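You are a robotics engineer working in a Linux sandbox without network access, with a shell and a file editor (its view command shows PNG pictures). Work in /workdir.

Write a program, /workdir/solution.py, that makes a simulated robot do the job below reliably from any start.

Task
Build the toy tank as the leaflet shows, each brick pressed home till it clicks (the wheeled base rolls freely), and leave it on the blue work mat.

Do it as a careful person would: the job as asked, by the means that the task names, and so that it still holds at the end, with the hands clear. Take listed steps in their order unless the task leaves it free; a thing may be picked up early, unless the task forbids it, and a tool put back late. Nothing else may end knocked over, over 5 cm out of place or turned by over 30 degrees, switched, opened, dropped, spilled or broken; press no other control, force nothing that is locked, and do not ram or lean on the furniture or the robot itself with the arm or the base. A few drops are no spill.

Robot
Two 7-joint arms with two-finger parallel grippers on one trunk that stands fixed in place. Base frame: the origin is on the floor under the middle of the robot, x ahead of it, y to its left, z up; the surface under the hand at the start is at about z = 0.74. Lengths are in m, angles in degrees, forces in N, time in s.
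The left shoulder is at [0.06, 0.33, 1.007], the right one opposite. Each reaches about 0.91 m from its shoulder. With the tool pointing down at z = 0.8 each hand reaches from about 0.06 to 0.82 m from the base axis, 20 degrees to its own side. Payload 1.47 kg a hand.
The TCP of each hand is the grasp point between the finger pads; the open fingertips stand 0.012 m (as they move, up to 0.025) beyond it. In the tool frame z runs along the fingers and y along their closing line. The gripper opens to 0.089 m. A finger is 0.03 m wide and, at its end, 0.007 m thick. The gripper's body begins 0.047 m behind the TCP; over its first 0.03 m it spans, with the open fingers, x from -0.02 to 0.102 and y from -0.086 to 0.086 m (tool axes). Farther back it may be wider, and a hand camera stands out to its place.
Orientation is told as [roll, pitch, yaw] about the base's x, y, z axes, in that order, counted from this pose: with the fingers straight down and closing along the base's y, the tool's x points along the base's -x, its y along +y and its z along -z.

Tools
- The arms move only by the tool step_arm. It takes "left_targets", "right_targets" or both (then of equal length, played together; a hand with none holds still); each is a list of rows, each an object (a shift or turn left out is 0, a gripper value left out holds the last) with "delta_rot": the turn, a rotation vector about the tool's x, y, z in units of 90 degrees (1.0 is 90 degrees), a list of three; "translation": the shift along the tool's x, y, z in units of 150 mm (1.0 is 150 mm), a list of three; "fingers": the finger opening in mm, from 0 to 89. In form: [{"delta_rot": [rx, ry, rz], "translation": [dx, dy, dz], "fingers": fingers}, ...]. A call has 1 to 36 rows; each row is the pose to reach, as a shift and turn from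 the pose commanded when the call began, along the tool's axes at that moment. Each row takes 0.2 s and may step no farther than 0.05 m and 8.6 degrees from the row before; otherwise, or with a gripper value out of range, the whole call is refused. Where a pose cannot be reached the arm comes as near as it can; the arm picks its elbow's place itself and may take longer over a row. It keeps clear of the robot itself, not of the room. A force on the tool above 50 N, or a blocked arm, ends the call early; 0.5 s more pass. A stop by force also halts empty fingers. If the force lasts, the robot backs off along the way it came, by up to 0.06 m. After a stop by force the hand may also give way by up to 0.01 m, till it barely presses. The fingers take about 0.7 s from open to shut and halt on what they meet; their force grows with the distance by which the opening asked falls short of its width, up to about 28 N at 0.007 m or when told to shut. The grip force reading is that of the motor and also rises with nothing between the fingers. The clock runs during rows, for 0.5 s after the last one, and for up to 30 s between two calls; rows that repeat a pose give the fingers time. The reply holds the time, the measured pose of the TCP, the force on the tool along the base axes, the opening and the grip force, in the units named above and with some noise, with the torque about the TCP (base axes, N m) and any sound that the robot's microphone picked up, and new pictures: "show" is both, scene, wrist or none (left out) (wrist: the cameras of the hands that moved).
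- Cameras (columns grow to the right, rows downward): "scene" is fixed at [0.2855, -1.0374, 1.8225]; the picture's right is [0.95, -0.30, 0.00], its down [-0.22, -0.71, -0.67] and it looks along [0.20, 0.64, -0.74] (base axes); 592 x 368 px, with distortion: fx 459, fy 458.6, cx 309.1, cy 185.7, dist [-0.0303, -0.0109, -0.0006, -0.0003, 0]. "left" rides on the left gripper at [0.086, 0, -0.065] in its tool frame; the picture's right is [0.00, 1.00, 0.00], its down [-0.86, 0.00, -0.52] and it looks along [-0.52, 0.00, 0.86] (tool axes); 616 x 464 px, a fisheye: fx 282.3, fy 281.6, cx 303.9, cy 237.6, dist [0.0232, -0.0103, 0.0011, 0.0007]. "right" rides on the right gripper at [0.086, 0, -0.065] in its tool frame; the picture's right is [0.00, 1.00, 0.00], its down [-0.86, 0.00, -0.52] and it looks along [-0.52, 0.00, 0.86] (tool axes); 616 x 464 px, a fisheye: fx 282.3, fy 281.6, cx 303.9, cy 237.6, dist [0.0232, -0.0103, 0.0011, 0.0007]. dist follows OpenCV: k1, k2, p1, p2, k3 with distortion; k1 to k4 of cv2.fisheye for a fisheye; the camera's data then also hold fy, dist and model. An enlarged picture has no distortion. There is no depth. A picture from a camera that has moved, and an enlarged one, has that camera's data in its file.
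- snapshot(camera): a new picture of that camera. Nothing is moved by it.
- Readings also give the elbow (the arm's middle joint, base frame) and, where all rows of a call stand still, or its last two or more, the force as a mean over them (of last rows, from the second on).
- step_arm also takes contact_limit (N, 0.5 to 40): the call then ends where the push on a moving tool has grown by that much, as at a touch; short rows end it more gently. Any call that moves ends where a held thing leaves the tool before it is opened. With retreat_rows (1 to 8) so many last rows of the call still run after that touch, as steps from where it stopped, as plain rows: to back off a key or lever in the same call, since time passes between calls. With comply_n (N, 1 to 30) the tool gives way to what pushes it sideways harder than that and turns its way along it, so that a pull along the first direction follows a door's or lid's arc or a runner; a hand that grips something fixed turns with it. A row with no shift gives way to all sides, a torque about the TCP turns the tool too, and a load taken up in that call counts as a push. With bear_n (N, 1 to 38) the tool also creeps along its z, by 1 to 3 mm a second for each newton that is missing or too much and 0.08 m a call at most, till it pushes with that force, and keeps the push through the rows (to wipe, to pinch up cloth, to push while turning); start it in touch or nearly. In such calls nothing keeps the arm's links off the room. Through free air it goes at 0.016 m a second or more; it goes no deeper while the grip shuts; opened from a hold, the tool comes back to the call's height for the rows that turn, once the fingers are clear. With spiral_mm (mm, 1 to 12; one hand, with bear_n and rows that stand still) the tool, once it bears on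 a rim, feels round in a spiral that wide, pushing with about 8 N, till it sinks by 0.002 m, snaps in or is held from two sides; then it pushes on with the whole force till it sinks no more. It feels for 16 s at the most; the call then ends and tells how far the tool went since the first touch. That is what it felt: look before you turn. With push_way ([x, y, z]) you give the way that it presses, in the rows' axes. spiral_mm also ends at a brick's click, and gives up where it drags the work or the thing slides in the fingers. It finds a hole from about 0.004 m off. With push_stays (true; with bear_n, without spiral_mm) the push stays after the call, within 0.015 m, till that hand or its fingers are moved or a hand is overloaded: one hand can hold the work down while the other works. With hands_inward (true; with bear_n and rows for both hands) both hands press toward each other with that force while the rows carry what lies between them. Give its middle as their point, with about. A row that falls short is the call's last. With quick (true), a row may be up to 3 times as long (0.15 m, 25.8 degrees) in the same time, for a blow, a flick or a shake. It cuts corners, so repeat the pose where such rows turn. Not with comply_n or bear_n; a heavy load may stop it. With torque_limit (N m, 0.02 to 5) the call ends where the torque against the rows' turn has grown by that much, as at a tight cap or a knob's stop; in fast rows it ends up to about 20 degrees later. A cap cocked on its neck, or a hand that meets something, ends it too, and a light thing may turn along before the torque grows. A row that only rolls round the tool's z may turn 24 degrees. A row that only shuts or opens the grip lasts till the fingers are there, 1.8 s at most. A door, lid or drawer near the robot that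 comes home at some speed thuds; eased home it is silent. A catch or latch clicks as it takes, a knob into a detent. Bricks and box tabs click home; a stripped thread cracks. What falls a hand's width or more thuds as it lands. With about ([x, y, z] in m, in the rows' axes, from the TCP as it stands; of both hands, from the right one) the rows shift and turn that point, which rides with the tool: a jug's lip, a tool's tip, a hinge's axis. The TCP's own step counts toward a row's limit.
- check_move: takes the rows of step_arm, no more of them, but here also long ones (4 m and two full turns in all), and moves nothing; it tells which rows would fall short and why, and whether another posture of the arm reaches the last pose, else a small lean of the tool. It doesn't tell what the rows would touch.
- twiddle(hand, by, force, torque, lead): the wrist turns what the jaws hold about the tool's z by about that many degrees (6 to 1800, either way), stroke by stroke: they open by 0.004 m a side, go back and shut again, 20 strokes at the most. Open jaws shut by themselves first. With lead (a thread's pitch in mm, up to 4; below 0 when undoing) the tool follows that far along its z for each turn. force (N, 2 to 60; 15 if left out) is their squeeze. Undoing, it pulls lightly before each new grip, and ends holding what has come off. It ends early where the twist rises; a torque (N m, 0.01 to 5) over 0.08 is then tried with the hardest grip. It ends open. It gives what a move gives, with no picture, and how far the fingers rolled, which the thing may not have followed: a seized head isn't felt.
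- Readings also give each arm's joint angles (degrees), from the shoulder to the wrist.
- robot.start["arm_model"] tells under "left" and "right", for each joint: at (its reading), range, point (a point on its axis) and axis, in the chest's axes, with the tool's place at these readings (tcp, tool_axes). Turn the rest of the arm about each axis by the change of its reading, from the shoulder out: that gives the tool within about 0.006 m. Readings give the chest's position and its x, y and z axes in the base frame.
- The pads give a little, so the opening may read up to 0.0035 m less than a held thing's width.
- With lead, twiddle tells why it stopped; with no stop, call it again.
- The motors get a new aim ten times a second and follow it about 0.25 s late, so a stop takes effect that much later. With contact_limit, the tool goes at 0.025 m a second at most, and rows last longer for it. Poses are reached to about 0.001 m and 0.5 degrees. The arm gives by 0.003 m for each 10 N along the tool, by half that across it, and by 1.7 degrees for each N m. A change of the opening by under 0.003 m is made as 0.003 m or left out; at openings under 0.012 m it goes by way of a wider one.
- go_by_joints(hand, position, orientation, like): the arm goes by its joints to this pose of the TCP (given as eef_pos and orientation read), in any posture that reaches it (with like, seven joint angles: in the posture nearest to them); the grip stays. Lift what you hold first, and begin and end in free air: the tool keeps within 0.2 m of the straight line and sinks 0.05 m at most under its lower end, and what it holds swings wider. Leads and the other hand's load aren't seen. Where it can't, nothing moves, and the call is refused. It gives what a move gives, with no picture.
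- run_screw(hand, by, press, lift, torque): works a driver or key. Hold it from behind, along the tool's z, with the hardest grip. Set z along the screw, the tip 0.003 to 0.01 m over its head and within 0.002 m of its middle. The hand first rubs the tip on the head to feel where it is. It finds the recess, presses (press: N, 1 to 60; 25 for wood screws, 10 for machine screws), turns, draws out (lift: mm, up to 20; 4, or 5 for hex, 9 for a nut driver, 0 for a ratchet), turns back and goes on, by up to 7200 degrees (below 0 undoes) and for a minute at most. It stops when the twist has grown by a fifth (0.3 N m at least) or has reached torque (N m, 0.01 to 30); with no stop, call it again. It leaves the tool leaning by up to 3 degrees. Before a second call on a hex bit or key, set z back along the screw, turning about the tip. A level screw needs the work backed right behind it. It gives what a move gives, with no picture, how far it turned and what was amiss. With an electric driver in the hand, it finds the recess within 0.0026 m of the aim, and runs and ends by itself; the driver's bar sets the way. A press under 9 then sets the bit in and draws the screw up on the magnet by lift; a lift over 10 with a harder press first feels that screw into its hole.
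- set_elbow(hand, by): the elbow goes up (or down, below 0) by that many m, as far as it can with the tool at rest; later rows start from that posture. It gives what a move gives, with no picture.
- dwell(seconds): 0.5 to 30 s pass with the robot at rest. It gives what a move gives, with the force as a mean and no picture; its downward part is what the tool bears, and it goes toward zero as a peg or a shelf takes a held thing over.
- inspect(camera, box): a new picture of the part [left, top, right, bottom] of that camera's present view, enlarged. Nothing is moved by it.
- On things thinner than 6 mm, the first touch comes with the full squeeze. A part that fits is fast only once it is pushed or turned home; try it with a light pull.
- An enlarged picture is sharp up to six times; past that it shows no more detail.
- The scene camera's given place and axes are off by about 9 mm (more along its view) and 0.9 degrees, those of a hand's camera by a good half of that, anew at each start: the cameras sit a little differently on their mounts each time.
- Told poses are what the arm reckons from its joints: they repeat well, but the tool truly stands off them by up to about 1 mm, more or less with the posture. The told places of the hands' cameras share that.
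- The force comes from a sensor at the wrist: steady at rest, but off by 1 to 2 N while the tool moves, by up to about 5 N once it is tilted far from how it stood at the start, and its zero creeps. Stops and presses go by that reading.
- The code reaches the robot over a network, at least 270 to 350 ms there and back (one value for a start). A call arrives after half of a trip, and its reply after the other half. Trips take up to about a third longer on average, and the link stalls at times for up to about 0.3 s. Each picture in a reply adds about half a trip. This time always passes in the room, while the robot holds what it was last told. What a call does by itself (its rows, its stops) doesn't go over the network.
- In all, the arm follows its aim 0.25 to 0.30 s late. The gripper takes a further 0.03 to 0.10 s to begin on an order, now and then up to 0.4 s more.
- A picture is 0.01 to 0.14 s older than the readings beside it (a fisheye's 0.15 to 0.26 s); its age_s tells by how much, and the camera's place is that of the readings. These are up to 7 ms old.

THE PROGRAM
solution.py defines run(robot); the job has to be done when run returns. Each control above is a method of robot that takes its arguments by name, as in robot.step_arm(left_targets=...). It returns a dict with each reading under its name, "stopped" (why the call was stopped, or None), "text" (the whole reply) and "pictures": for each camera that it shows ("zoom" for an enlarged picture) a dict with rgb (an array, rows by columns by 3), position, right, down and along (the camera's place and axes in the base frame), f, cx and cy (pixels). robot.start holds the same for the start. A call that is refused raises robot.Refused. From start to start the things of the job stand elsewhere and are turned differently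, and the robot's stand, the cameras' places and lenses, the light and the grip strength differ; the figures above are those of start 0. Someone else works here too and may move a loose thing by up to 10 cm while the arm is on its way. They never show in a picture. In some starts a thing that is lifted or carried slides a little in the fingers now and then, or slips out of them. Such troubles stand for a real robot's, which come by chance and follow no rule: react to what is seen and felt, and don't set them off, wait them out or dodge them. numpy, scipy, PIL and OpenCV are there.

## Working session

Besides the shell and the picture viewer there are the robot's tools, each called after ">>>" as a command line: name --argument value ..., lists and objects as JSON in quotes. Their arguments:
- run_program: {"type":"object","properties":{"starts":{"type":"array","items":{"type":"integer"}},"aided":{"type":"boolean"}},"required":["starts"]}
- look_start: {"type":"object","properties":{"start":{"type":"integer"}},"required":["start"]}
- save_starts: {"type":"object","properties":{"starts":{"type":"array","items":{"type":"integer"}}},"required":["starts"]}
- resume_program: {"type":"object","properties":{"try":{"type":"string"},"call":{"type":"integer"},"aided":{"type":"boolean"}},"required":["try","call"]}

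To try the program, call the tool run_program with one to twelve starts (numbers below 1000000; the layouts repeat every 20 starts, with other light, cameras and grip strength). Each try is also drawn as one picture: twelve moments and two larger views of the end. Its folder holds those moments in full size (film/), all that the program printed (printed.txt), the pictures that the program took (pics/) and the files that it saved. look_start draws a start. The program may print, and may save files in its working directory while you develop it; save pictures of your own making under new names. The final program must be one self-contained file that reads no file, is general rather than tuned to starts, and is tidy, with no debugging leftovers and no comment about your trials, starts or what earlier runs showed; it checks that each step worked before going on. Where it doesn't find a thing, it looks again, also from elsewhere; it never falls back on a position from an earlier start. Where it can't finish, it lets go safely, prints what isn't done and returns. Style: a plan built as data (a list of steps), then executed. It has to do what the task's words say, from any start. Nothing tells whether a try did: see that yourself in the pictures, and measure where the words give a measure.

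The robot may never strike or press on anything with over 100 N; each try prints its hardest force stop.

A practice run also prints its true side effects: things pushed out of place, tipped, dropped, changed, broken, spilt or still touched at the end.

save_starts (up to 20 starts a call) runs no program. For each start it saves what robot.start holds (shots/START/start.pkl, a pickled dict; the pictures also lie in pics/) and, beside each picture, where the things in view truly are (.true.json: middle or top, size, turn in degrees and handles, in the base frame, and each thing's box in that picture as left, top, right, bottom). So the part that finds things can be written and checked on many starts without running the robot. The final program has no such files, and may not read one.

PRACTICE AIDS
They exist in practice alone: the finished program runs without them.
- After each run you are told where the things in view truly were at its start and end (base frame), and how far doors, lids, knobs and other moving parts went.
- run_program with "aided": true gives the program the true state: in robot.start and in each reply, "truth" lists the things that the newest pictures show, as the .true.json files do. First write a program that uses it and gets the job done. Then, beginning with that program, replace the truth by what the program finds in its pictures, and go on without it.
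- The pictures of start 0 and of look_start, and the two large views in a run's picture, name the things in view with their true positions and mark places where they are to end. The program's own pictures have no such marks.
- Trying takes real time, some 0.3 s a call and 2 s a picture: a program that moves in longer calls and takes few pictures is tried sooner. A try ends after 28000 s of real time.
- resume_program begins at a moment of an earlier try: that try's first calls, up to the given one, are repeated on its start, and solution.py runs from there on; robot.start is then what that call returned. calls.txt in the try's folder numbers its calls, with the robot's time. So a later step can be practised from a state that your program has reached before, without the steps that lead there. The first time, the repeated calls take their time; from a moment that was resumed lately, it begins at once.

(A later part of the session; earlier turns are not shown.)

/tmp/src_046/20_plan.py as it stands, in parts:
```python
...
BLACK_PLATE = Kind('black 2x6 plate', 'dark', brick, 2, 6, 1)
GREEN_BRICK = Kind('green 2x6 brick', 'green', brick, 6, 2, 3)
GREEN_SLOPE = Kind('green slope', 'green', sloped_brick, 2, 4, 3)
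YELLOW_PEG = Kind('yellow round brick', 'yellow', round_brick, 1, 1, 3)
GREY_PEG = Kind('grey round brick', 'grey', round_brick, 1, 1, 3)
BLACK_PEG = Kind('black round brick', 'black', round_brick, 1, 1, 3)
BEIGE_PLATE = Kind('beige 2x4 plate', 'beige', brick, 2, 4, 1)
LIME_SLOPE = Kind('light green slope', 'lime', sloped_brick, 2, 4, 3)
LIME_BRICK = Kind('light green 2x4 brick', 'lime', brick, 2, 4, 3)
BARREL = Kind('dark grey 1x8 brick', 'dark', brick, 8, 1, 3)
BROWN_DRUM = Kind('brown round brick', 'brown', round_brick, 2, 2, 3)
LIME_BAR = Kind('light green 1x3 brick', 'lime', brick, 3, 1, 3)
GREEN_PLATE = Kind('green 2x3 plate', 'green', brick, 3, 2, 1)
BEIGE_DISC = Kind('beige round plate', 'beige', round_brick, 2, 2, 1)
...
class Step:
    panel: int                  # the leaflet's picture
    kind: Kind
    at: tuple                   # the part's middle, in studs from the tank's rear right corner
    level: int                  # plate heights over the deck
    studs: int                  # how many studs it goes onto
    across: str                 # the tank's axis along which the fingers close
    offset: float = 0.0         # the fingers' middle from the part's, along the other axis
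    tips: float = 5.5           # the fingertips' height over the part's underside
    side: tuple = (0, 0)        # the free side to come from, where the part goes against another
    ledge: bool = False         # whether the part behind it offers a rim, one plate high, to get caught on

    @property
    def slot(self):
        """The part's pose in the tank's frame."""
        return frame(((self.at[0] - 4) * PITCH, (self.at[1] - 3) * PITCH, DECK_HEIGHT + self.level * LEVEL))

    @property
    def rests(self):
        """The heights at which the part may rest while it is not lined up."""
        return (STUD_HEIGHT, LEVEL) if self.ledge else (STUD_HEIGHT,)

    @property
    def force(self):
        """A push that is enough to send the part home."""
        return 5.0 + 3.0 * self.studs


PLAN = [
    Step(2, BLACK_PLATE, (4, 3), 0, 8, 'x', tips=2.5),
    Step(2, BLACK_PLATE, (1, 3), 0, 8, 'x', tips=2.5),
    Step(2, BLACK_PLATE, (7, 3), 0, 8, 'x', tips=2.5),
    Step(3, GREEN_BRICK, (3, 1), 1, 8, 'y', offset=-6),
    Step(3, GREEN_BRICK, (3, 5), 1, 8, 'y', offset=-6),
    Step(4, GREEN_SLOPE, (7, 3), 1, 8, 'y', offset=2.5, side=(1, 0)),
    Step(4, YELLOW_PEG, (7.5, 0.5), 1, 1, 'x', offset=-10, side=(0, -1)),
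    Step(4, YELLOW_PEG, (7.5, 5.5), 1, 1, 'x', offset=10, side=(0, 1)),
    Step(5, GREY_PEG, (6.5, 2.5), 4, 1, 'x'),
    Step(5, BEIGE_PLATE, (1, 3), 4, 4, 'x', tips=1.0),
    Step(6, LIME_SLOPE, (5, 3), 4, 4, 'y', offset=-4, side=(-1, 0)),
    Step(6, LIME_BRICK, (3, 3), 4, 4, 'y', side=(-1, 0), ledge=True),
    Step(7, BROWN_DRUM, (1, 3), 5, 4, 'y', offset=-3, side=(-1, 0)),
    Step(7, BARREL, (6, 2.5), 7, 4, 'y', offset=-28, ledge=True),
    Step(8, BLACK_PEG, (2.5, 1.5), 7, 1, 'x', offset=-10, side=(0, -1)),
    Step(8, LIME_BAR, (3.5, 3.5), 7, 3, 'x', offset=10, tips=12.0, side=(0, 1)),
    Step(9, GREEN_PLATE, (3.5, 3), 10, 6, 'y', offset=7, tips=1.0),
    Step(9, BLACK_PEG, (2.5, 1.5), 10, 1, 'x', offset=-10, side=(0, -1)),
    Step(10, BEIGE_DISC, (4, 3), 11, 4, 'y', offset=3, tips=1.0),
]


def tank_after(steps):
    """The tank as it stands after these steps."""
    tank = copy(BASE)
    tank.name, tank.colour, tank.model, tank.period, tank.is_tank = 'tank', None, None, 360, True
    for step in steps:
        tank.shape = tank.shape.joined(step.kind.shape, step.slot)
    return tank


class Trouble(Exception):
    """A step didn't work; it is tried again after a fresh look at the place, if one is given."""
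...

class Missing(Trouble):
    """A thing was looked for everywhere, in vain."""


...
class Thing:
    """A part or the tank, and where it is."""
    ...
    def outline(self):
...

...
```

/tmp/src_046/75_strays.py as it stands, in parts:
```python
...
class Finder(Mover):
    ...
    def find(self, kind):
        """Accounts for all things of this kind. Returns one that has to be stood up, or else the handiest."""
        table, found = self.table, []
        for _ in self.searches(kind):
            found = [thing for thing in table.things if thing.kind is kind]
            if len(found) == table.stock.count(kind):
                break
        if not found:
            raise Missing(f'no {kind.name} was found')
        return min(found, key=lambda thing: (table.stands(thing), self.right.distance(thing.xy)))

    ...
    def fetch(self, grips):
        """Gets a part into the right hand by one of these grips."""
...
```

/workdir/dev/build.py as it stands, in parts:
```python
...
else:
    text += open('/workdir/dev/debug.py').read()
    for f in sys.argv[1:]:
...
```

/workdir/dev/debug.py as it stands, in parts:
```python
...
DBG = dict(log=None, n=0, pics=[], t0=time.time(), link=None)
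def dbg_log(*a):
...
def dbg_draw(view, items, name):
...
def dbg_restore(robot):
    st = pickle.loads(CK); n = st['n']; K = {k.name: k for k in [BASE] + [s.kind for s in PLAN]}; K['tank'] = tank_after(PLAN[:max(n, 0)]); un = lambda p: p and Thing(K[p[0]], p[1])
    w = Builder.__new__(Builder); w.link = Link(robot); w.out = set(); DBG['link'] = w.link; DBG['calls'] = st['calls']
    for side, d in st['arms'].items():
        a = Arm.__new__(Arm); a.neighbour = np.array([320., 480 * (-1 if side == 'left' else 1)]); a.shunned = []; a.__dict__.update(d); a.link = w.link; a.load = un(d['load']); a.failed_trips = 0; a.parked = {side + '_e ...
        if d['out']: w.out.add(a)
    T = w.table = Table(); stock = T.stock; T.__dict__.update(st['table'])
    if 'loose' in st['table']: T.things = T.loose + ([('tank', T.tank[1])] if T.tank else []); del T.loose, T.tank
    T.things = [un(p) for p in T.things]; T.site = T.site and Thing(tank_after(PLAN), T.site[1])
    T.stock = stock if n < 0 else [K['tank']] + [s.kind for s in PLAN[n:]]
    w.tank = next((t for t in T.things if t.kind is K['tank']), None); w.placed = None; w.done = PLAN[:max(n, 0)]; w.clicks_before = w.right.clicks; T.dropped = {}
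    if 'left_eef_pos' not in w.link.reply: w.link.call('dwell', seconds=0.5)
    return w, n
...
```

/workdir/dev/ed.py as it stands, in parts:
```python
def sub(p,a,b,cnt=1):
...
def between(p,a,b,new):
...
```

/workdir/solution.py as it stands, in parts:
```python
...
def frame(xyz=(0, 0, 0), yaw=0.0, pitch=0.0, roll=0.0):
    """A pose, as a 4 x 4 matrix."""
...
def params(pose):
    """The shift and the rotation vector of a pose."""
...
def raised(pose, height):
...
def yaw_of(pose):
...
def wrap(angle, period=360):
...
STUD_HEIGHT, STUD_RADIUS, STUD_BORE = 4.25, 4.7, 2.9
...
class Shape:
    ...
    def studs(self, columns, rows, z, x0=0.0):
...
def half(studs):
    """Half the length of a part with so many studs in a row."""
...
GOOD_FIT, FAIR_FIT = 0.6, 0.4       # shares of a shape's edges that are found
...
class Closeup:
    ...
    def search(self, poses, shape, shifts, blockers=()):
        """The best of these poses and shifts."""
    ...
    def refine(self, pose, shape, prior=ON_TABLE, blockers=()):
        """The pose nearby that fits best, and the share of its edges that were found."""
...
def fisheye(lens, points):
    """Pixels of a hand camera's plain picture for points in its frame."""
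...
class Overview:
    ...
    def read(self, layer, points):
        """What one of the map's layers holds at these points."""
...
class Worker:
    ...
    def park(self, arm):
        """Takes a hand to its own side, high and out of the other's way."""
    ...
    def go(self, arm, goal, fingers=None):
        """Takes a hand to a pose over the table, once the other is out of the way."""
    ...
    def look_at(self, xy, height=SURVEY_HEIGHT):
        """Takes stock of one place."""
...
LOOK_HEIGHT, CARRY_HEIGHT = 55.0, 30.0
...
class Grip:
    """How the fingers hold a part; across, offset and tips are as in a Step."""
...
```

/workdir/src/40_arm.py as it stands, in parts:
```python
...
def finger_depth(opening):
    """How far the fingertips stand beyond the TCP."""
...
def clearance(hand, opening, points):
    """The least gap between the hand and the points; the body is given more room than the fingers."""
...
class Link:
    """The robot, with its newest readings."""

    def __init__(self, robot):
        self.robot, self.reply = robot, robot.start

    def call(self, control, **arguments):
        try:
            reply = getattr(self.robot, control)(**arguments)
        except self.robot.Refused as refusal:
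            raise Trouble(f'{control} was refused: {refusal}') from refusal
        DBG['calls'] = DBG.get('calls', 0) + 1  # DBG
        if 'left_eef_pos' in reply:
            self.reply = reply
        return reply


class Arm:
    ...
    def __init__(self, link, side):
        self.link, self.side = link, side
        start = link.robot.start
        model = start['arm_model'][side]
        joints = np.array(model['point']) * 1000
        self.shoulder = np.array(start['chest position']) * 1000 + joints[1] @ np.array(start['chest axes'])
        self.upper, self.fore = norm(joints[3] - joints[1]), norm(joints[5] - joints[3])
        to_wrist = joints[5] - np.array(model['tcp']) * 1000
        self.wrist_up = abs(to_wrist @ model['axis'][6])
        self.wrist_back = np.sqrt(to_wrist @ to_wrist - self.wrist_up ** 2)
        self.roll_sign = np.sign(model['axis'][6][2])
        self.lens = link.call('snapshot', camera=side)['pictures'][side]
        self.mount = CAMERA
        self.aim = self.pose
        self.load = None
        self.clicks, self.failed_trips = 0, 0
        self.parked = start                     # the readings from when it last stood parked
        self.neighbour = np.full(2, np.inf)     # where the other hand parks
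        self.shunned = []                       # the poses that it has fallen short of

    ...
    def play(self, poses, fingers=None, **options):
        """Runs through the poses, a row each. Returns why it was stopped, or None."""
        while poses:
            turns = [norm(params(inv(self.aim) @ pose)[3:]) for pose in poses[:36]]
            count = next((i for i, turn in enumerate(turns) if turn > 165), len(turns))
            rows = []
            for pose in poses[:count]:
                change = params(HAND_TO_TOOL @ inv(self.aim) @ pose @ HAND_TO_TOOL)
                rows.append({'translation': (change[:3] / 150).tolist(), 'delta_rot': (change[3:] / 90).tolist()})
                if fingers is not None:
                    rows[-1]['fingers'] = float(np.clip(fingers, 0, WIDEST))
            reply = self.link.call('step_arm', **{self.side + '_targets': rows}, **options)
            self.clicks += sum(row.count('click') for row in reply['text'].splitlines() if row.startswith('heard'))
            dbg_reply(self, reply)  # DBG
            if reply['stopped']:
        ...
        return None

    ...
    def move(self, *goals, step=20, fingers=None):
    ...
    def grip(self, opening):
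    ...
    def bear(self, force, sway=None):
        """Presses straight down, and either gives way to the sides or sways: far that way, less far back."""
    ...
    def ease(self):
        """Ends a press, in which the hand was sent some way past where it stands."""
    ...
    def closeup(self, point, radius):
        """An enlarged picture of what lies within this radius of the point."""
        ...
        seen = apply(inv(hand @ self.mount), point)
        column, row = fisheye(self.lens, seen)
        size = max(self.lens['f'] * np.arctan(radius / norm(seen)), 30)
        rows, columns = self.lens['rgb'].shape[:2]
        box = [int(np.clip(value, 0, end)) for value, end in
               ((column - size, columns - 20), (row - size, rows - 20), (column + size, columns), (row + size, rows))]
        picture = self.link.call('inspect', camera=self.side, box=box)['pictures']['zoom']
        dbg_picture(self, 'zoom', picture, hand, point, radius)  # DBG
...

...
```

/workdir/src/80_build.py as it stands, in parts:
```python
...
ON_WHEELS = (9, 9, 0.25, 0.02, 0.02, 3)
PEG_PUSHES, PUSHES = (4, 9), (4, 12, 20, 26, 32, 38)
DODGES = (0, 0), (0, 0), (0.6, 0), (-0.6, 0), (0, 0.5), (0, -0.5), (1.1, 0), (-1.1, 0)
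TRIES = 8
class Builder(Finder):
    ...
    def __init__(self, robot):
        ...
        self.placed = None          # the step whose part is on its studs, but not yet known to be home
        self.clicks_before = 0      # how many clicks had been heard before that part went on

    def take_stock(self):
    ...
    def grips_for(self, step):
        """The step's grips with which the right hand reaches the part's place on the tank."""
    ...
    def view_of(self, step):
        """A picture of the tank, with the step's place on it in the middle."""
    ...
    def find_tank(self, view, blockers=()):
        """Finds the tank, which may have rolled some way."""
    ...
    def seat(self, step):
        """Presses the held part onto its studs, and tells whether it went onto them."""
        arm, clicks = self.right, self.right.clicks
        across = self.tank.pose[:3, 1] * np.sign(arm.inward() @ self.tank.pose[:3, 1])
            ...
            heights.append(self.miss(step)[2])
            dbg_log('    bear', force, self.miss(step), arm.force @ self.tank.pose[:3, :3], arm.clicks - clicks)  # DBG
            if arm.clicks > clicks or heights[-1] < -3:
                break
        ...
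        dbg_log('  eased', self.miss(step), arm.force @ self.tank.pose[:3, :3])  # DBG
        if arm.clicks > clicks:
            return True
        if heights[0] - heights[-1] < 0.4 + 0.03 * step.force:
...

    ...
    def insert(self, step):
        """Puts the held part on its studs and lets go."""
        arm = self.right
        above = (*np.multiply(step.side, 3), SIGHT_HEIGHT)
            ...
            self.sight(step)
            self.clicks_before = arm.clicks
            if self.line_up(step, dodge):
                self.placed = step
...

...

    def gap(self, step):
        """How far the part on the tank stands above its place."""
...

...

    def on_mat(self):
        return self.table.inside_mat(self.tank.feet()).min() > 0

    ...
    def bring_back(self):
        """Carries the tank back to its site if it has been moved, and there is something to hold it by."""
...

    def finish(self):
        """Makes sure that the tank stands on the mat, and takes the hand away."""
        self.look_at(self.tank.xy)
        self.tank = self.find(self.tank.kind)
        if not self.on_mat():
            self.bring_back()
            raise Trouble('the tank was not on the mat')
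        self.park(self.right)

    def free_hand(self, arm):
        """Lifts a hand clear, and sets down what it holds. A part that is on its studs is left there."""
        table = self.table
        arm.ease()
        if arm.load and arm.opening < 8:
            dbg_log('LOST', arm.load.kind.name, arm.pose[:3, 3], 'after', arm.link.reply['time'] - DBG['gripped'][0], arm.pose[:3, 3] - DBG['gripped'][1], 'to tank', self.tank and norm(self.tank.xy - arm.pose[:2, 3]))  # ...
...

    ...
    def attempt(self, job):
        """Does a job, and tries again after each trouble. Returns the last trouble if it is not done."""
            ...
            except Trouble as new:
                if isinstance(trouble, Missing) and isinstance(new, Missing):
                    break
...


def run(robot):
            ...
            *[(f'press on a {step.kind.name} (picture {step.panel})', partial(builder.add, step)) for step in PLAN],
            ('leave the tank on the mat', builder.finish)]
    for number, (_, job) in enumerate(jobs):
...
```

>>> resume_program --try "049_start56" --call 723

```text
start 56: the program ran to its end; ended at 1424 s after 19 calls; force stops 0; side effects: show tank is still touched; picture: runs/051_start56/film.png
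truly, at the start (base frame, m): blue work mat top [0.6, -0.1, 0.742], turned -90.0 degrees; dark grey wheeled base middle [0.651, -0.409, 0.758], turned 25.0 degrees; black two-by-six building plate middle [0.57, 0.38, 0.745], turned -111.0 degrees; black two-by-six building plate middle [0.808, 0.155, 0.745], turned 173.0 degrees; black two-by-six building plate middle [0.658, -0.265, 0.747], turned 80.0 degrees; green two-by-six brick middle [0.594, 0.19, 0.752], turned -91.0 degrees; green two-by-six brick middle [0.5, 0.159, 0.752], turned -171.0 degrees; yellow round brick middle [0.409, 0.046, 0.752], turned -76.0 degrees; yellow round brick middle [0.487, -0.303, 0.752], turned 30.0 degrees; green two-by-four sloped brick middle [0.517, 0.082, 0.752], turned -99.0 degrees; beige two-by-four building plate middle [0.455, -0.582, 0.745], turned 169.0 degrees; grey round brick middle [0.433, 0.005, 0.752], turned 35.0 degrees; light green two-by-four sloped brick middle [0.423, -0.278, 0.752], turned 30.0 degrees; light green two-by-four brick middle [0.438, 0.243, 0.752], turned 81.0 degrees; brown round brick middle [0.614, -0.546, 0.752], turned 174.0 degrees; dark grey one-by-eight brick middle [0.512, -0.477, 0.752], turned -89.0 degrees
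truly, at the end (base frame, m): dark grey wheeled base middle [0.593, -0.068, 0.76], turned 116.0 degrees; black two-by-six building plate middle [0.571, -0.025, 0.779], turned -154.0 degrees; black two-by-six building plate middle [0.614, -0.111, 0.779], turned -154.0 degrees; green two-by-six brick middle [0.614, -0.04, 0.792], turned -64.0 degrees; green two-by-six brick middle [0.557, -0.068, 0.792], turned -64.0 degrees; yellow round brick middle [0.653, -0.101, 0.792], turned -95.0 degrees; yellow round brick middle [0.581, -0.136, 0.792], turned 56.0 degrees; green two-by-four sloped brick middle [0.614, -0.111, 0.792], turned -64.0 degrees; beige two-by-four building plate middle [0.572, -0.025, 0.805], turned -154.0 degrees; grey round brick middle [0.603, -0.108, 0.811], turned 16.0 degrees; light green two-by-four sloped brick middle [0.6, -0.083, 0.811], turned -64.0 degrees; light green two-by-four brick middle [0.586, -0.054, 0.811], turned -154.0 degrees; brown round brick middle [0.572, -0.025, 0.818], turned -64.0 degrees; dark grey one-by-eight brick middle [0.599, -0.1, 0.831], turned 116.0 degrees; black round brick middle [0.552, -0.062, 0.851], turned 131.0 degrees; green two-by-three building plate middle [0.589, -0.061, 0.843], turned 116.0 degrees
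```

```bash
cd /workdir && cut -c1-220 runs/051_start56/log.txt
```

```text
[0|5] bear 5 1389.50 [553.9 -60.9 867.9] [0.1, -2.5, -154.0] [-2.3, 0.4, 3.6] []
[0|8] bear 12 1391.50 [553.6 -60.6 867.7] [0.1, -2.0, -154.0] [-3.2, 0.0, 11.5] []
[0|12] bear 18 1393.60 [553.3 -60.6 867.5] [0.1, -1.3, -154.0] [-3.1, 0.0, 17.3] ['heard: click']
[0|15] bear 25 1395.60 [552.9 -60.6 867.1] [0.1, -0.8, -154.0] [-3.2, 0.2, 25.5] []
[0|17] up 1397.30 [552.9 -60.8 867.3] [0.1, -1.1, -154.0] [1.9, 2.7, 12.6] []
[0|21] bear 1399.30 [551.  -62.1 867.7] [0.1, -1.9, -154.0] [1.3, 2.5, 4.5] []
[0|25] twist 1401.40 [550.6 -62.2 867.8] [0.2, -1.9, -162.1] [0.5, 1.9, 5.6] []
[0|28] twist 1403.40 [550.6 -62.5 867.8] [0.1, -2.0, -146.4] [0.7, 1.7, 4.8] []
[0|32] twist 1405.50 [550.7 -61.9 867.7] [-0.1, -2.0, -154.0] [0.2, 1.8, 4.6] []
[0|36] rock 1407.50 [551.1 -63.3 868.3] [-2.6, -2.0, -154.1] [0.4, 1.7, 5.1] ['heard: pop']
[0|39] rock 1409.60 [549.9 -60.1 868.1] [2.9, -1.7, -154.3] [0.4, 1.7, 5.5] ['heard: click, pop, pop']
[0|42] rock 1411.60 [550.6 -62.3 867.9] [0.2, -1.7, -154.0] [0.4, 2.0, 4.9] ['heard: click, click']
[0|46] rock 1413.70 [549.4 -63.1 867.8] [0.2, 1.1, -154.0] [0.0, 1.7, 4.6] ['heard: pop']
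[0|49] rock 1415.70 [552.5 -60.9 868.5] [0.4, -4.9, -154.1] [0.6, 1.9, 5.9] ['heard: click, pop']
[0|52] rock 1417.80 [550.6 -62.4 868. ] [0.2, -2.2, -154.0] [0.2, 1.6, 4.3] ['heard: click']
[0|56] lever 1419.80 [546.4 -64.4 867. ] [0.1, 5.8, -154.0] [-1.9, 0.8, 5.1] ['heard: pop']
[0|60] lever 1421.90 [542.2 -66.6 865.7] [0.1, 13.8, -154.3] [-1.6, 1.0, 4.2] ['heard: pop']
[0|63] lever 1423.90 [538.2 -68.3 863.9] [-0.1, 21.5, -154.2] [-3.1, 0.2, 5.5] []
```

```bash
cd /workdir && grep -B7 -A4 "inspect was refused" runs/049_start44/log.txt | cut -c1-170; echo; awk -F'[[|]' '$2>=276 && $2<=790' runs/049_start58/log.txt | grep -v "stray merit\|guess\|lower\|colour\|elbow\|stopped in\|bear 4\|bear 20\|eased\|lined\| tank \[" | cut -c1-130 | head -70
```

```text
[1667|1888]     stray merit -60 [0.41 0.29] [0.24 0.2 ] [202. 199.] [355.58  -9.7  757.56] [-0.37  0.93  0.01]
[1667|1888]     stray merit -29 [0.35 0.4 ] [0.25 0.26] [120. 119.] [350.19 -12.89 747.45] [-0.01  0.02 -1.  ]
[1667|1888]     stray merit -55 [0.36 0.38] [0.24 0.22] [210. 209.] [348.87 -11.25 743.49] [-0.04 -0.01  1.  ]
[1667|1888]     stray merit -64 [0.33 0.31] [0.24 0.23] [139. 209.] [350.53 -10.46 756.18] [-0.37  0.93  0.05]
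[1667|1888]     stray merit -61 [0.43 0.26] [0.27 0.18] [200. 196.] [354.99 -10.92 757.27] [-0.4   0.92 -0.04]
[1667|1888]     stray merit -102 [0.16 0.21] [0.12 0.14] [202. 115.] [302.99  -6.35 756.44] [-0.35  0.94  0.03]
[1667|1888]   hunt 157 beige round plate [355.21 -15.97] 0 None None
[1712|1907] TROUBLE inspect was refused: the box must be [left, top, right, bottom]
[1716|1909] STEP 18 beige round plate
[1722|1914]     guess 160 beige round plate [354.88 -14.2  739.94] share 0.64 shown 214
[1722|1914]       colour [0.488, 0.349, 0.023]
[1722|1914]   found 160 ('beige round plate', array([354.88, -14.2 , 739.94]), np.float64(2.9))

[276|324] LOST black 2x6 plate [ 479.3 -129.7  832.4] after 9.80 [ 61.9 311.8  64.9] to tank 0.65
[283|334]   found 64 ('dark grey 1x8 brick', array([ 346.76, -149.21,  739.99]), np.float64(105.9))
[283|334]   found 64 None
[295|417]   hunt 66 black 2x6 plate [ 376.24 -176.97] 0 None None
[339|518]   hunt 68 black 2x6 plate [498.62  38.83] 0 None None
[383|627]   hunt 70 black 2x6 plate [ 479.3 -129.7] 0 [ 480.72 -128.93  781.8 ] [-0.01 -0.    1.  ]
[383|627] regrip [ -0.09   1.61   4.45  -0.63  -0.2  178.2 ]
[424|653]   gripped 31.60 31.60 21.10 [-0.08 -0.1   0.48  0.    0.    0.1 ]
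[426|657]   pull 0.65 [ 0.01 -0.02  0.65 -0.17 -0.19  0.01] 0.83
[428|659] STEP 0 black 2x6 plate
[430|660] CHECKPOINT h00 call 200
[430|662]   load [ 0.28 -0.21  0.05] [ 0.08 -0.54  0.14] 0.68
[430|662]   load [ 0.   -0.24  0.33] [ 0.07 -0.36  0.14] 0.68
[449|685]     bear 29.00 [-0.29  0.51  1.3   0.66 -0.19  0.14] [-0.25 -0.99 27.  ] 0
[454|694]   load [-0.06 -0.02  0.02] [ 0.04 -0.04 -0.03] 0.63
[454|694]   load [ 0.54 -0.03 -0.54] [ 0.04 -0.63  0.05] 0.63
[454|694]   seen [-0.18 -0.25  1.62  0.12 -0.03  0.02]
[459|699]   check [-0.   -0.    1.65  0.63 -0.81  0.  ] 0.60
[466|704]     push 4 [-0.09 -0.07  1.58 -0.2   0.1  -0.05] [-0.35 -2.6   4.8 ] 0
[468|706]     push 12 [-0.13 -0.16  1.48  0.1   0.2  -0.05] [-0.31 -2.29 10.6 ] 0
[470|708]   reply right heard: click
[470|708]     push 20 [-0.44 -0.34 -0.02  0.1   0.3  -0.05] [-0.18 -2.46 18.8 ] 1
[478|716]   check [-0.   -0.    0.31 -0.22 -0.41  0.  ] 0.60
[478|716] CHECKPOINT 1 call 227
[478|716] STEP 1 black 2x6 plate
[478|716] fetch black 2x6 plate [461.64  97.38] 180 47.60 7.55
[485|722]   close look black 2x6 plate [ 0.84  6.35 -0.12  0.05  0.    0.4 ] 0.63
[492|726]   table touch True 0.40 [-0.5  0.1  0.7]
[496|729]   gripped 31.60 31.60 20.70 [-0.49  0.08 -0.08  0.   -0.2   0.03]
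[502|737] CHECKPOINT h01 call 238
[502|739]   load [-0.45 -0.15 -0.02] [ 0.02 -0.18 -0.04] 0.64
[502|739]   load [-0.37 -0.14 -0.11] [ 0.02 -0.26 -0.05] 0.64
[522|761]     bear 29.00 [-0.64  2.61  1.68  0.72 -0.12  0.08] [-0.46 -4.44 28.6 ] 0
[525|768]   load [ 3.85 -0.05  0.05] [-0.01 -1.59  0.12] 0.45
[525|768]   load [ 0.5  -0.05  2.39] [-0.02 -1.49  0.13] 0.64
[525|769]   seen [ 0.29  2.07  4.47 -1.47  0.09  0.72]
[528|773]   pull 0.30 [ 0.47  0.02  0.56 -0.22 -0.31  0.02] 0.80
[531|778]   load [-0.03  0.04  0.02] [-0.02  0.17  0.04] 0.68
[531|778]   load [-0.11  0.05  0.12] [-0.02  0.26  0.04] 0.67
[550|799]     bear 29.00 [-0.66  0.03  3.69 -0.1  -1.08  0.16] [-0.28 -1.53 27.3 ] 0
[557|809]   pull 0.56 [ 0.07  0.19  0.79 -0.14 -0.28 -0.19] 0.81
[560|813]   load [ 0.   -0.02  0.  ] [-0.01 -0.07 -0.06] 0.71
[560|813]   load [ 0.19 -0.03 -0.17] [-0.02 -0.26 -0.04] 0.71
[579|835]     bear 29.00 [ 0.43  0.02  3.51 -0.08 -1.57 -0.27] [-0.5   0.34 26.1 ] 0
[586|845]   pull 0.41 [ 0.81  0.02  0.63 -0.25 -0.26  0.17] 0.83
[589|849]   load [-0.28  0.02 -0.05] [-0.02  0.26  0.04] 0.67
[589|849]   load [-0.15  0.03 -0.18] [-0.02  0.15  0.03] 0.68
[608|871]     bear 29.00 [-0.07  0.44  3.96 -0.31 -1.15  0.2 ] [-0.45 -1.67 28.  ] 0
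[615|881]   pull 0.33 [ 0.71 -1.16  0.57 -0.2  -0.28  0.12] 0.82
[618|885]   load [ 0.29 -0.01  0.01] [ 0.   -0.43 -0.04] 0.69
[618|885]   load [ 0.21 -0.02  0.09] [-0.   -0.37 -0.04] 0.69
[637|908]     bear 29.00 [-0.24  0.41  4.3  -0.44 -0.45 -0.47] [-0.29 -0.86 27.1 ] 0
[644|918]   pull 0.33 [-1.12  0.31  0.51 -0.24 -0.21 -0.11] 0.81
[647|922]   load [0.47 0.04 0.12] [-0.02 -0.45  0.15] 0.67
[647|922]   load [0.27 0.06 0.35] [-0.02 -0.3   0.12] 0.69
[666|944]     bear 29.00 [-1.42  0.63  3.91 -0.69 -0.74 -0.38] [-0.23 -1.66 26.2 ] 0
[672|953]   pull 0.42 [-0.93  0.    0.58 -0.26 -0.2  -0.11] 0.81
[674|957]   load [ 0.09 -0.01  0.12] [-0.01 -0.25  0.04] 0.68
[674|957]   load [-0.53 -0.02  0.75] [-0.02  0.31 -0.04] 0.71
[694|980]     bear 29.00 [-0.23 -0.4   3.62  0.15 -1.53 -0.78] [-0.47 -1.   26.8 ] 0
[701|990]   pull 0.42 [-0.11  0.58  0.63 -0.22 -0.25 -0.03] 0.82
[704|994]   load [-0.28 -0.03  0.06] [-0.01  0.15 -0.02] 0.61
[704|994]   load [-0.53 -0.03  0.32] [-0.01  0.4  -0.08] 0.63
[723|1018]     bear 29.00 [-0.04  1.58  4.06 -0.39 -0.81 -0.42] [-0.27  0.13 25.6 ] 0
[730|1029]   pull 0.42 [ 0.37  0.27  0.7  -0.21 -0.33 -0.08] 0.80
[733|1032] TROUBLE the black 2x6 plate did not find its studs
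[748|1048] STEP 1 black 2x6 plate
[748|1048] fetch black 2x6 plate [ 624.99 -288.55] 180 47.60 7.46
[750|1052]   close look black 2x6 plate [ 0.23  0.48 -0.   -0.09  0.    0.01] 0.74
[756|1055]   table touch True 0.22 [0.1 0.4 0.2]
```

```bash
cd /workdir && cp -r src /tmp/src_049 && python - <<'E'
import sys; sys.path.insert(0,'dev')
from ed import *
A='40_arm.py'; B='80_build.py'; P='20_plan.py'
sub(A,'''    """The robot, with its newest readings."""

    def __init__(self, robot):
        self.robot, self.reply = robot, robot.start
''','''    """The robot, with its newest readings and a count of the bricks that have clicked home and not popped loose."""

    def __init__(self, robot):
        self.robot, self.reply, self.home = robot, robot.start, 0
''')
sub(A,'''        if 'left_eef_pos' in reply:
''','''        heard = ''.join(row for row in reply['text'].splitlines() if row.startswith('heard'))
        self.home += heard.count('click') - heard.count('pop')
        dbg_log('  SOUND', control, heard, self.home) if heard and control != 'step_arm' else None  # DBG
        if 'left_eef_pos' in reply:
''')
sub(A,"self.clicks, self.failed_trips = 0, 0","self.failed_trips = 0")
sub(A,"""            self.clicks += sum(row.count('click') for row in reply['text'].splitlines() if row.startswith('heard'))
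""","")
sub(A,"""        rows, columns = self.lens['rgb'].shape[:2]
        box = [int(np.clip(value, 0, end)) for value, end in
               ((column - size, columns - 20), (row - size, rows - 20), (column + size, columns), (row + size, rows))]
""","""        middle, extent = np.array([column, row]), np.array(self.lens['rgb'].shape[1::-1])
        box = np.r_[np.clip(middle - size, 0, extent - 40), np.clip(middle + size, 40, extent)].astype(int).tolist()
""")
sub(A,"column, row = fisheye(self.lens, seen)","middle, extent = np.array(fisheye(self.lens, seen)), np.array(self.lens['rgb'].shape[1::-1])")
sub(A,"""        middle, extent = np.array([column, row]), np.array(self.lens['rgb'].shape[1::-1])
""","")

sub(P,'''    ledge: bool = False         # whether the part behind it offers a rim, one plate high, to get caught on
''','''    ledge: bool = False         # whether the part behind it offers a rim, one plate high, to get caught on
    press: tuple = (0, 0)       # where the shut fingers press on it, from its middle
''')
between(P,'PLAN = [',']\n\n\ndef tank_after','''PLAN = [
    Step(2, BLACK_PLATE, (4, 3), 0, 8, 'x', tips=2.5),
    Step(2, BLACK_PLATE, (1, 3), 0, 8, 'x', tips=2.5, press=(1.2, 0)),
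    Step(2, BLACK_PLATE, (7, 3), 0, 8, 'x', tips=2.5, press=(-1.2, 0)),
    Step(3, GREEN_BRICK, (3, 1), 1, 8, 'y', offset=-6),
    Step(3, GREEN_BRICK, (3, 5), 1, 8, 'y', offset=-6),
    Step(4, GREEN_SLOPE, (7, 3), 1, 8, 'y', offset=2.5, side=(1, 0), press=(-8, 0)),
    Step(4, YELLOW_PEG, (7.5, 0.5), 1, 1, 'x', offset=-10, side=(0, -1), press=(0, -10)),
    Step(4, YELLOW_PEG, (7.5, 5.5), 1, 1, 'x', offset=10, side=(0, 1), press=(0, 10)),
    Step(5, GREY_PEG, (6.5, 2.5), 4, 1, 'x'),
    Step(5, BEIGE_PLATE, (1, 3), 4, 4, 'x', tips=1.0, press=(1.2, 0)),
    Step(6, LIME_SLOPE, (5, 3), 4, 4, 'y', offset=-4, side=(-1, 0), press=(-8, 0)),
    Step(6, LIME_BRICK, (3, 3), 4, 4, 'y', side=(-1, 0), ledge=True),
    Step(7, BROWN_DRUM, (1, 3), 5, 4, 'y', offset=-3, side=(-1, 0), press=(-3, 0)),
    Step(7, BARREL, (6, 2.5), 7, 4, 'y', offset=-28, ledge=True, press=(-28, 0)),
    Step(8, BLACK_PEG, (2.5, 1.5), 7, 1, 'x', offset=-10, side=(0, -1), press=(0, -10)),
    Step(8, LIME_BAR, (3.5, 3.5), 7, 3, 'x', offset=10, tips=12.0, side=(0, 1), press=(0, 10)),
    Step(9, GREEN_PLATE, (3.5, 3), 10, 6, 'y', offset=7, tips=1.0),
    Step(9, BLACK_PEG, (2.5, 1.5), 10, 1, 'x', offset=-10, side=(0, -1), press=(0, -10)),
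    Step(10, BEIGE_DISC, (4, 3), 11, 4, 'y', offset=3, tips=1.0),
''')
sub(P,'''class Missing(Trouble):
    """A thing was looked for everywhere, in vain."""''','''class DeadEnd(Trouble):
    """All that might help has been tried, in vain."""''')
sub('75_strays.py','raise Missing(','raise DeadEnd(')
sub(B,'isinstance(trouble, Missing) and isinstance(new, Missing)','isinstance(trouble, DeadEnd) and isinstance(new, DeadEnd)')

sub(B,'''PEG_PUSHES, PUSHES = (4, 9), (4, 12, 20, 26, 32, 38)
''','''PUSHES, LIGHT_PUSHES = (4, 12, 20, 26, 32, 38), (4, 9)     # the light ones where the tank would tip over an axle
SHARES, FLUSH = (0, 0.6, -0.6), 1.6
''')
sub(B,'''        self.clicks_before = 0      # how many clicks had been heard before that part went on
''','''
    def all_home(self):
        """Whether each part on the tank has clicked home, and again after each pop."""
        return self.link.home >= len(self.done) + bool(self.placed)
''')
sub(B,"arm, clicks = self.right, self.right.clicks","arm = self.right")
sub(B,"arm.force @ self.tank.pose[:3, :3], arm.clicks - clicks)  # DBG\n            if arm.clicks > clicks or heights","arm.force @ self.tank.pose[:3, :3], int(self.all_home()))  # DBG\n            if self.all_home() or heights")
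sub(B,"""        if arm.clicks > clicks:
            return True""","""        if self.all_home():
            return True""")
sub(B,"            self.clicks_before = arm.clicks\n","            self.link.home = min(self.link.home, len(self.done))\n")
between(B,'    def gap(self, step):','    def on_mat(self):','''    def look_at_placed(self, step):
        """Finds the part that was just put on the tank. Returns it as it stands, which may be above its place."""
        tank, shape = self.tank, step.kind.shape
        view = self.right.closeup((tank.pose @ step.slot)[:3, 3], 80)
        self.find_tank(view, [(tank.pose @ step.slot, shape)])
        slot, blockers = tank.pose @ step.slot, [(tank.pose, tank.shape)]
        pose = view.search([slot], shape, np.outer(np.arange(-1, 6, 0.5), (0, 0, 1)), blockers)
        pose, share = view.refine(pose, shape, (0.02, 0.02, 3, 1, 1, 0.02), blockers)
        dbg_log('  check', params(inv(slot) @ pose), share)  # DBG
        dbg_draw(view, [(pose, shape), (tank.pose, tank.shape)], 'check')  # DBG
        if share < FAIR_FIT:
            self.give_up_on(step, 'is not in its place')
        return Thing(step.kind, pose)

    def give_up_on(self, step, why):
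        """Counts a part that was put on the tank as dropped there."""
        self.placed = None
        place = self.table.dropped[step.kind] = (self.tank.pose @ step.slot)[:2, 3]
        raise Trouble(f'the {step.kind.name} {why}', place)

    def pressing(self, step, share):
        """The hand's pose with the shut fingertips on a part's studs, that share of the way toward an end.
        On a slope they lean, so as to bear on the front of its one row of studs."""
        kind = step.kind
        spot = np.r_[step.press, kind.height + STUD_HEIGHT]
        spot[kind.half.argmax()] += share * (min(kind.half.max(), 32) - 8)
        top = self.tank.pose @ step.slot @ frame(spot, pitch=4 * kind.sloped)
        hands = [top @ frame((0, 0, finger_depth(0)), yaw_of(grip.hand())) for grip in self.grips_for(step)]
        return min(hands, key=lambda hand: abs(wrap(yaw_of(hand) - yaw_of(self.right.aim))))

    def push_home(self, step, share):
        """Presses on a part ever harder until all is home. Tells whether it felt flush with its place."""
        arm, hand = self.right, self.pressing(step, share)
        self.go(arm, raised(hand, 14), 0)
        arm.grip(0)
        arm.move(raised(hand, 6))
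        for force in LIGHT_PUSHES if step.slot[0, 3] > 50 else PUSHES:
            arm.bear(force)
            proud = arm.pose[2, 3] - hand[2, 3]
            dbg_log('    push', force, params(inv(hand) @ arm.pose), arm.force @ self.tank.pose[:3, :3], int(self.all_home()))  # DBG
            if self.all_home() and proud < FLUSH or proud < -4:
                break
        arm.ease()
        arm.move(raised(arm.aim, 8), step=2)
        arm.move(raised(hand, 30))
        return abs(proud) < FLUSH

    def put_on(self, step):
        """Fetches a part, puts it on its studs and presses it home."""
        arm, table = self.right, self.table
        if self.placed:
            self.go(arm, raised(self.pressing(step, 0), 30), 50)
        else:
            if not arm.load:
                self.bring_back()
                self.fetch(self.grips_for(step))
                self.tank = self.find(self.tank.kind)
            self.insert(step)
        felt_flush = False
        for share in (*SHARES, 0, None):
            part = self.look_at_placed(step)
            if (part.pose - self.tank.pose @ step.slot)[2, 3] < FLUSH and self.all_home():
                break
            if share is not None:
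                felt_flush = self.push_home(step, share)
                arm.grip(50)
            elif not felt_flush:
                table.things.append(part)
                self.give_up_on(step, 'did not go home')
        self.placed = None
        self.done.append(step)
        table.stock.remove(step.kind)
        table.stock[0] = self.tank.kind = tank_after(self.done)

    def firm_up(self, steps):
        """While a part is loose, presses again on these ones where their studs are free, the newest first."""
        for step, share in product(reversed(steps), SHARES):
            if self.all_home():
                break
            hand = self.pressing(step, share)
            if (not share or step.kind.half.max() > 20) and clearance(raised(hand, 2), 0, self.tank.outline()) > 1.5:
                dbg_log('firm up', step.kind.name, share)  # DBG
                self.go(self.right, raised(hand, LOOK_HEIGHT), 0)
                self.find_tank(self.view_of(step))
                self.push_home(step, share)

    def add(self, step):
        dbg_log('STEP', PLAN.index(step), step.kind.name)  # DBG
        self.tank = self.find(self.tank.kind)
        if step not in self.done:
            self.put_on(step)
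        self.firm_up(self.done[-4:-1])

''')
between(B,'    def finish(self):','    def free_hand','''    def finish(self):
        """Makes sure that the tank stands on the mat with each part home, and takes the hand away."""
        self.tank = self.find(self.tank.kind)
        self.firm_up(self.done)
        self.look_at(self.tank.xy)
        self.tank = self.find(self.tank.kind)
        if not self.on_mat():
            self.bring_back()
            raise Trouble('the tank was not on the mat')
        self.park(self.right)
        if not self.all_home():
            raise DeadEnd('a part on the tank was not heard to click home')

''')
sub(B,"('leave the tank on the mat', builder.finish)","('leave the tank on the mat, with each part home', builder.finish)")
s=open('dev/debug.py').read()
s=s.replace("w.clicks_before = w.right.clicks;","w.link.home = max(n, 0);")
open('dev/debug.py','w').write(s)
E
grep -n "clicks\|\.gap(\|Missing" src/*.py dev/t_*.py | cut -c1-120; grep -n "def fisheye" -A8 src/*.py; grep -n "def closeup" -A12 src/40_arm.py; grep "CHECKPOINT 19\|CHECKPOINT 18" runs/046_start53/log.txt
cat > /tmp/chk.py <<'E'
import sys; exec(open('/workdir/solution.py').read())
for n in (14,15,16,17,18,19):
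    tank=tank_after(PLAN[:n]); out=[]
    for i,step in enumerate(PLAN[:n]):
        for share in SHARES:
            kind=step.kind
            spot=np.r_[step.press, kind.height+STUD_HEIGHT]; spot[kind.half.argmax()]+=share*(min(kind.half.max(),32)-8)
            top=step.slot@frame(spot,pitch=4*kind.sloped)
            ok=[clearance(raised(top@frame((0,0,finger_depth(0)),yaw_of(Grip(kind,step.across,0,0,t).hand())),2),0,tank.shape.outline())>1.5 for t in (0,180)]
            if (not share or kind.half.max()>20) and any(ok): out.append((i,share,sum(ok)))
    print(n,out)
E
python dev/build.py final && python /tmp/chk.py
```

```text
src/10_geometry.py:5:its studs and presses until it clicks. Lengths are in mm, angles in degrees, forces in N.
dev/t_bear.py:20:            dbg_log('bear', f, r, w.miss(step), (arm.force - zero) @ R, arm.clicks, arm.link.reply['rig
dev/t_bear.py:22:        dbg_log('after', w.miss(step), (arm.force - zero) @ R, arm.clicks)
dev/t_slope.py:15:    clicks = arm.clicks
dev/t_slope.py:18:        dbg_log('    push', force, params(inv(hand) @ arm.pose), arm.force @ tank.pose[:3, :3], arm.cl
dev/t_slope.py:19:        if arm.clicks > clicks:
dev/t_spiral.py:7:    dbg_log('spiral', r, w.miss(step), arm.force, arm.clicks)
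dev/t_spiral.py:10:    dbg_log('after', w.miss(step), arm.force, arm.clicks)
src/30_vision.py:190:def fisheye(lens, points):
src/30_vision.py-191-    """Pixels of a hand camera's plain picture for points in its frame."""
src/30_vision.py-192-    off_axis = np.hypot(points[..., 0], points[..., 1]) + 1e-9
src/30_vision.py-193-    angle = np.arctan2(off_axis, points[..., 2])
src/30_vision.py-194-    angle = angle * (1 + sum(k * angle ** (2 * i + 2) for i, k in enumerate(lens['dist'])))
src/30_vision.py-195-    return (lens['cx'], lens['cy']) + (lens['f'], lens['fy']) * points[..., :2] * (angle / off_axis)[..., None]
src/30_vision.py-196-
src/30_vision.py-197-
src/30_vision.py-198-def gripper_row(picture):
356:    def closeup(self, point, radius):
357-        """An enlarged picture of what lies within this radius of the point."""
358-        hand = self.pose
359-        seen = apply(inv(hand @ self.mount), point)
360-        middle, extent = np.array(fisheye(self.lens, seen)), np.array(self.lens['rgb'].shape[1::-1])
361-        size = max(self.lens['f'] * np.arctan(radius / norm(seen)), 30)
362-        box = np.r_[np.clip(middle - size, 0, extent - 40), np.clip(middle + size, 40, extent)].astype(int).tolist()
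363-        picture = self.link.call('inspect', camera=self.side, box=box)['pictures']['zoom']
364-        dbg_picture(self, 'zoom', picture, hand, point, radius)  # DBG
365-        return Closeup(picture, hand, hand @ self.mount, finger_shape(self.opening))
366-
367-    def wide_view(self):
368-        picture = self.link.call('snapshot', camera=self.side)['pictures'][self.side]
[1299|1331] CHECKPOINT 18 call 698
[1344|1371] CHECKPOINT 19 call 721
14 [(6, 0, np.int64(2)), (7, 0, np.int64(2)), (12, 0, np.int64(2)), (13, 0, np.int64(2)), (13, 0.6, np.int64(2)), (13, -0.6, np.int64(2))]
15 [(6, 0, np.int64(2)), (7, 0, np.int64(2)), (12, 0, np.int64(2)), (13, 0, np.int64(2)), (13, 0.6, np.int64(2)), (13, -0.6, np.int64(2)), (14, 0, np.int64(2))]
16 [(6, 0, np.int64(2)), (7, 0, np.int64(2)), (12, 0, np.int64(2)), (13, 0, np.int64(2)), (13, 0.6, np.int64(2)), (13, -0.6, np.int64(2)), (14, 0, np.int64(2)), (15, 0, np.int64(2)), (15, 0.6, np.int64(2)), (15, -0.6, np.int64(2))]
17 [(6, 0, np.int64(2)), (7, 0, np.int64(2)), (12, 0, np.int64(2)), (14, 0, np.int64(2)), (16, 0, np.int64(2)), (16, 0.6, np.int64(2)), (16, -0.6, np.int64(2))]
18 [(6, 0, np.int64(2)), (7, 0, np.int64(2)), (12, 0, np.int64(2)), (16, 0, np.int64(2)), (16, 0.6, np.int64(2)), (16, -0.6, np.int64(2)), (17, 0, np.int64(2))]
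19 [(6, 0, np.int64(2)), (7, 0, np.int64(2)), (12, 0, np.int64(2)), (17, 0, np.int64(2)), (18, 0, np.int64(2))]
```

```bash
cd /workdir && cat > dev/t_peg.py <<'E'
def run(robot):
    w, n = dbg_restore(robot)
    arm = w.right; arm.aim = arm.pose; arm.load = None; w.placed = PLAN[n]
    arm.grip(arm.opening + 9); arm.move(raised(arm.aim, 32))
    for job in [partial(w.add, s) for s in PLAN[n:]] + [w.finish]:
        t = w.attempt(job)
        if t: dbg_log('GAVE UP', t); return
    dbg_log('DONE', w.link.home)
E
cat > dev/t_pop.py <<'E'
def run(robot):
    w, n = dbg_restore(robot)
    w.link.home = 18
    dbg_log('RESULT', w.attempt(w.finish), w.link.home)
E
python dev/build.py runs/049_start56/ck713.pkl dev/t_peg.py
```

```text
(no output)
```

>>> resume_program --try "049_start56" --call 723

```text
start 56: the program ran to its end; ended at 1471 s after 45 calls; force stops 0; side effects: none; picture: runs/052_start56/film.png
truly, at the start (base frame, m): blue work mat top [0.6, -0.1, 0.742], turned -90.0 degrees; dark grey wheeled base middle [0.651, -0.409, 0.758], turned 25.0 degrees; black two-by-six building plate middle [0.57, 0.38, 0.745], turned -111.0 degrees; black two-by-six building plate middle [0.808, 0.155, 0.745], turned 173.0 degrees; black two-by-six building plate middle [0.658, -0.265, 0.747], turned 80.0 degrees; green two-by-six brick middle [0.594, 0.19, 0.752], turned -91.0 degrees; green two-by-six brick middle [0.5, 0.159, 0.752], turned -171.0 degrees; yellow round brick middle [0.409, 0.046, 0.752], turned -76.0 degrees; yellow round brick middle [0.487, -0.303, 0.752], turned 30.0 degrees; green two-by-four sloped brick middle [0.517, 0.082, 0.752], turned -99.0 degrees; beige two-by-four building plate middle [0.455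, -0.582, 0.745], turned 169.0 degrees; grey round brick middle [0.433, 0.005, 0.752], turned 35.0 degrees; light green two-by-four sloped brick middle [0.423, -0.278, 0.752], turned 30.0 degrees; light green two-by-four brick middle [0.438, 0.243, 0.752], turned 81.0 degrees; brown round brick middle [0.614, -0.546, 0.752], turned 174.0 degrees; dark grey one-by-eight brick middle [0.512, -0.477, 0.752], turned -89.0 degrees
truly, at the end (base frame, m): blue work mat top [0.6, -0.1, 0.742], turned -90.0 degrees; dark grey wheeled base middle [0.593, -0.069, 0.76], turned 116.0 degrees; black two-by-six building plate middle [0.572, -0.026, 0.779], turned -154.0 degrees; black two-by-six building plate middle [0.614, -0.112, 0.779], turned -154.0 degrees; black two-by-six building plate middle [0.593, -0.069, 0.779], turned 26.0 degrees; green two-by-six brick middle [0.557, -0.069, 0.792], turned -64.0 degrees; yellow round brick middle [0.653, -0.102, 0.792], turned -95.0 degrees; yellow round brick middle [0.582, -0.137, 0.792], turned 56.0 degrees; green two-by-four sloped brick middle [0.614, -0.112, 0.792], turned -64.0 degrees; beige two-by-four building plate middle [0.572, -0.026, 0.805], turned -154.0 degrees; grey round brick middle [0.603, -0.108, 0.811], turned 16.0 degrees; light green two-by-four sloped brick middle [0.6, -0.083, 0.811], turned -64.0 degrees; light green two-by-four brick middle [0.586, -0.055, 0.811], turned -154.0 degrees; brown round brick middle [0.572, -0.026, 0.818], turned -64.0 degrees; dark grey one-by-eight brick middle [0.6, -0.101, 0.831], turned 116.0 degrees; light green one-by-three brick middle [0.597, -0.058, 0.831], turned -64.0 degrees
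```

```bash
cd /workdir && grep -v "lower\|load\|stopped in" runs/052_start56/log.txt | cut -c1-150; python dev/build.py runs/046_start53/ck721.pkl dev/t_pop.py
```

```text
[1391|5] STEP 17 black round brick
[1393|8]   tank [ 0.38 -0.11 -0.06  0.   -0.   -0.02] 0.88
[1393|8]   check [-0.    0.   -1.27 -0.02 -0.43  0.  ] 0.87
[1400|14]     push 4 [-0.06  0.33  0.08  0.    0.3  -0.29] [-1.2  -0.64  2.6 ] 0
[1402|17]   reply right heard: click
[1402|17]     push 12 [ 0.58 -0.42 -0.52 -0.1   0.6  -0.29] [-1.37 -4.22 11.3 ] 1
[1411|27]   tank [-0.38 -0.1   0.03  0.   -0.   -0.04] 0.89
[1411|27]   check [-0.   -0.   -0.76 -0.01 -0.38 -0.  ] 0.85
[1411|27] STEP 18 beige round plate
[1411|27] fetch beige round plate [ 455.02 -356.71] 180 47.60 7.79
[1415|30]   close look beige round plate [-0.47  0.15  0.06 -0.03 -0.01 -0.11] 0.83
[1420|32]   table touch True -0.36 [-1.6  1.2  0.8]
[1424|34]   gripped 31.50 31.60 27.60 [-0.68 -0.09 -0.11 -0.1  -0.1   0.02]
[1429|38] CHECKPOINT h18 call 736
[1429|40]   tank [-0.14  0.26 -0.16 -0.    0.   -0.05] 0.87
[1438|46]     lined [ 0.25 -0.73  6.45 -0.11  0.02  0.21] [-1.3  1.1  0.7]
[1440|48]     bear 4.00 [ 0.2  -0.52  2.76 -0.11  0.12  0.31] [-1.48 -2.39  3.7 ] 0
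[1444|57]     bear 4.00 [-0.2  -0.43  2.66 -0.11  0.12  0.31] [-1.49 -1.72  3.  ] 0
[1446|59]     bear 11.90 [ 0.07 -0.47  0.06  0.09  0.12  0.31] [-1.72 -4.27 10.2 ] 0
[1448|62]   reply right heard: click
[1448|62]     bear 17.00 [-0.24 -0.61 -0.34  0.19  0.12  0.31] [-1.52 -3.15 16.2 ] 1
[1453|67]   eased [ 0.45  0.57  0.26 -0.41  0.12  0.21] [-1.38 -3.33  2.7 ]
[1456|71]   tank [ 0.62 -0.5  -0.09 -0.    0.    0.32] 0.88
[1456|71]   check [ 0.    0.   -0.08 -0.11  0.07 -0.  ] 0.85
[1464|77]   found 7 None
[1464|78]   found 8 None
[1464|79]   found 9 None
[1471|81] DONE 19
```

>>> resume_program --try "046_start53" --call 721

```text
start 53: the program ran to its end; ended at 1616 s after 144 calls; force stops 0; side effects: none; picture: runs/053_start53/film.png
truly, at the start (base frame, m): blue work mat top [0.55, -0.15, 0.742], turned -90.0 degrees; dark grey wheeled base middle [0.597, -0.446, 0.758], turned -46.0 degrees; black two-by-six building plate middle [0.371, 0.051, 0.745], turned -123.0 degrees; black two-by-six building plate middle [0.358, -0.157, 0.745], turned 93.0 degrees; black two-by-six building plate middle [0.42, -0.3, 0.746], turned 6.0 degrees; green two-by-six brick middle [0.664, 0.249, 0.752], turned 102.0 degrees; green two-by-six brick middle [0.481, 0.117, 0.752], turned 82.0 degrees; yellow round brick middle [0.535, 0.029, 0.752], turned -28.0 degrees; yellow round brick middle [0.419, -0.579, 0.752], turned -152.0 degrees; green two-by-four sloped brick middle [0.419, 0.316, 0.752], turned 150.0 degrees; beige two-by-four building plate middle [0.47, -0.578, 0.745], turned 83.0 degrees; grey round brick middle [0.386, -0.075, 0.752], turned 100.0 degrees; light green two-by-four sloped brick middle [0.65, -0.3, 0.753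], turned 0.0 degrees; light green two-by-four brick middle [0.385, 0.147, 0.752], turned 158.0 degrees; brown round brick middle [0.326, -0.277, 0.752], turned -44.0 degrees; dark grey one-by-eight brick middle [0.381, -0.431, 0.752], turned -5.0 degrees
truly, at the end (base frame, m): blue work mat top [0.55, -0.15, 0.742], turned -90.0 degrees; dark grey wheeled base middle [0.535, -0.15, 0.76], turned -69.0 degrees; black two-by-six building plate middle [0.552, -0.194, 0.779], turned -159.0 degrees; black two-by-six building plate middle [0.535, -0.15, 0.779], turned 21.0 degrees; black two-by-six building plate middle [0.517, -0.105, 0.779], turned 21.0 degrees; green two-by-six brick middle [0.559, -0.123, 0.792], turned 111.0 degrees; green two-by-six brick middle [0.499, -0.146, 0.792], turned 111.0 degrees; yellow round brick middle [0.592, -0.187, 0.792], turned -36.0 degrees; yellow round brick middle [0.518, -0.216, 0.792], turned -100.0 degrees; green two-by-four sloped brick middle [0.552, -0.194, 0.792], turned -69.0 degrees; beige two-by-four building plate middle [0.517, -0.105, 0.805], turned -159.0 degrees; grey round brick middle [0.542, -0.19, 0.811], turned 77.0 degrees; light green two-by-four sloped brick middle [0.541, -0.164, 0.811], turned -69.0 degrees; light green two-by-four brick middle [0.529, -0.135, 0.811], turned -159.0 degrees; brown round brick middle [0.517, -0.105, 0.818], turned 21.0 degrees; dark grey one-by-eight brick middle [0.539, -0.182, 0.831], turned 111.0 degrees
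```

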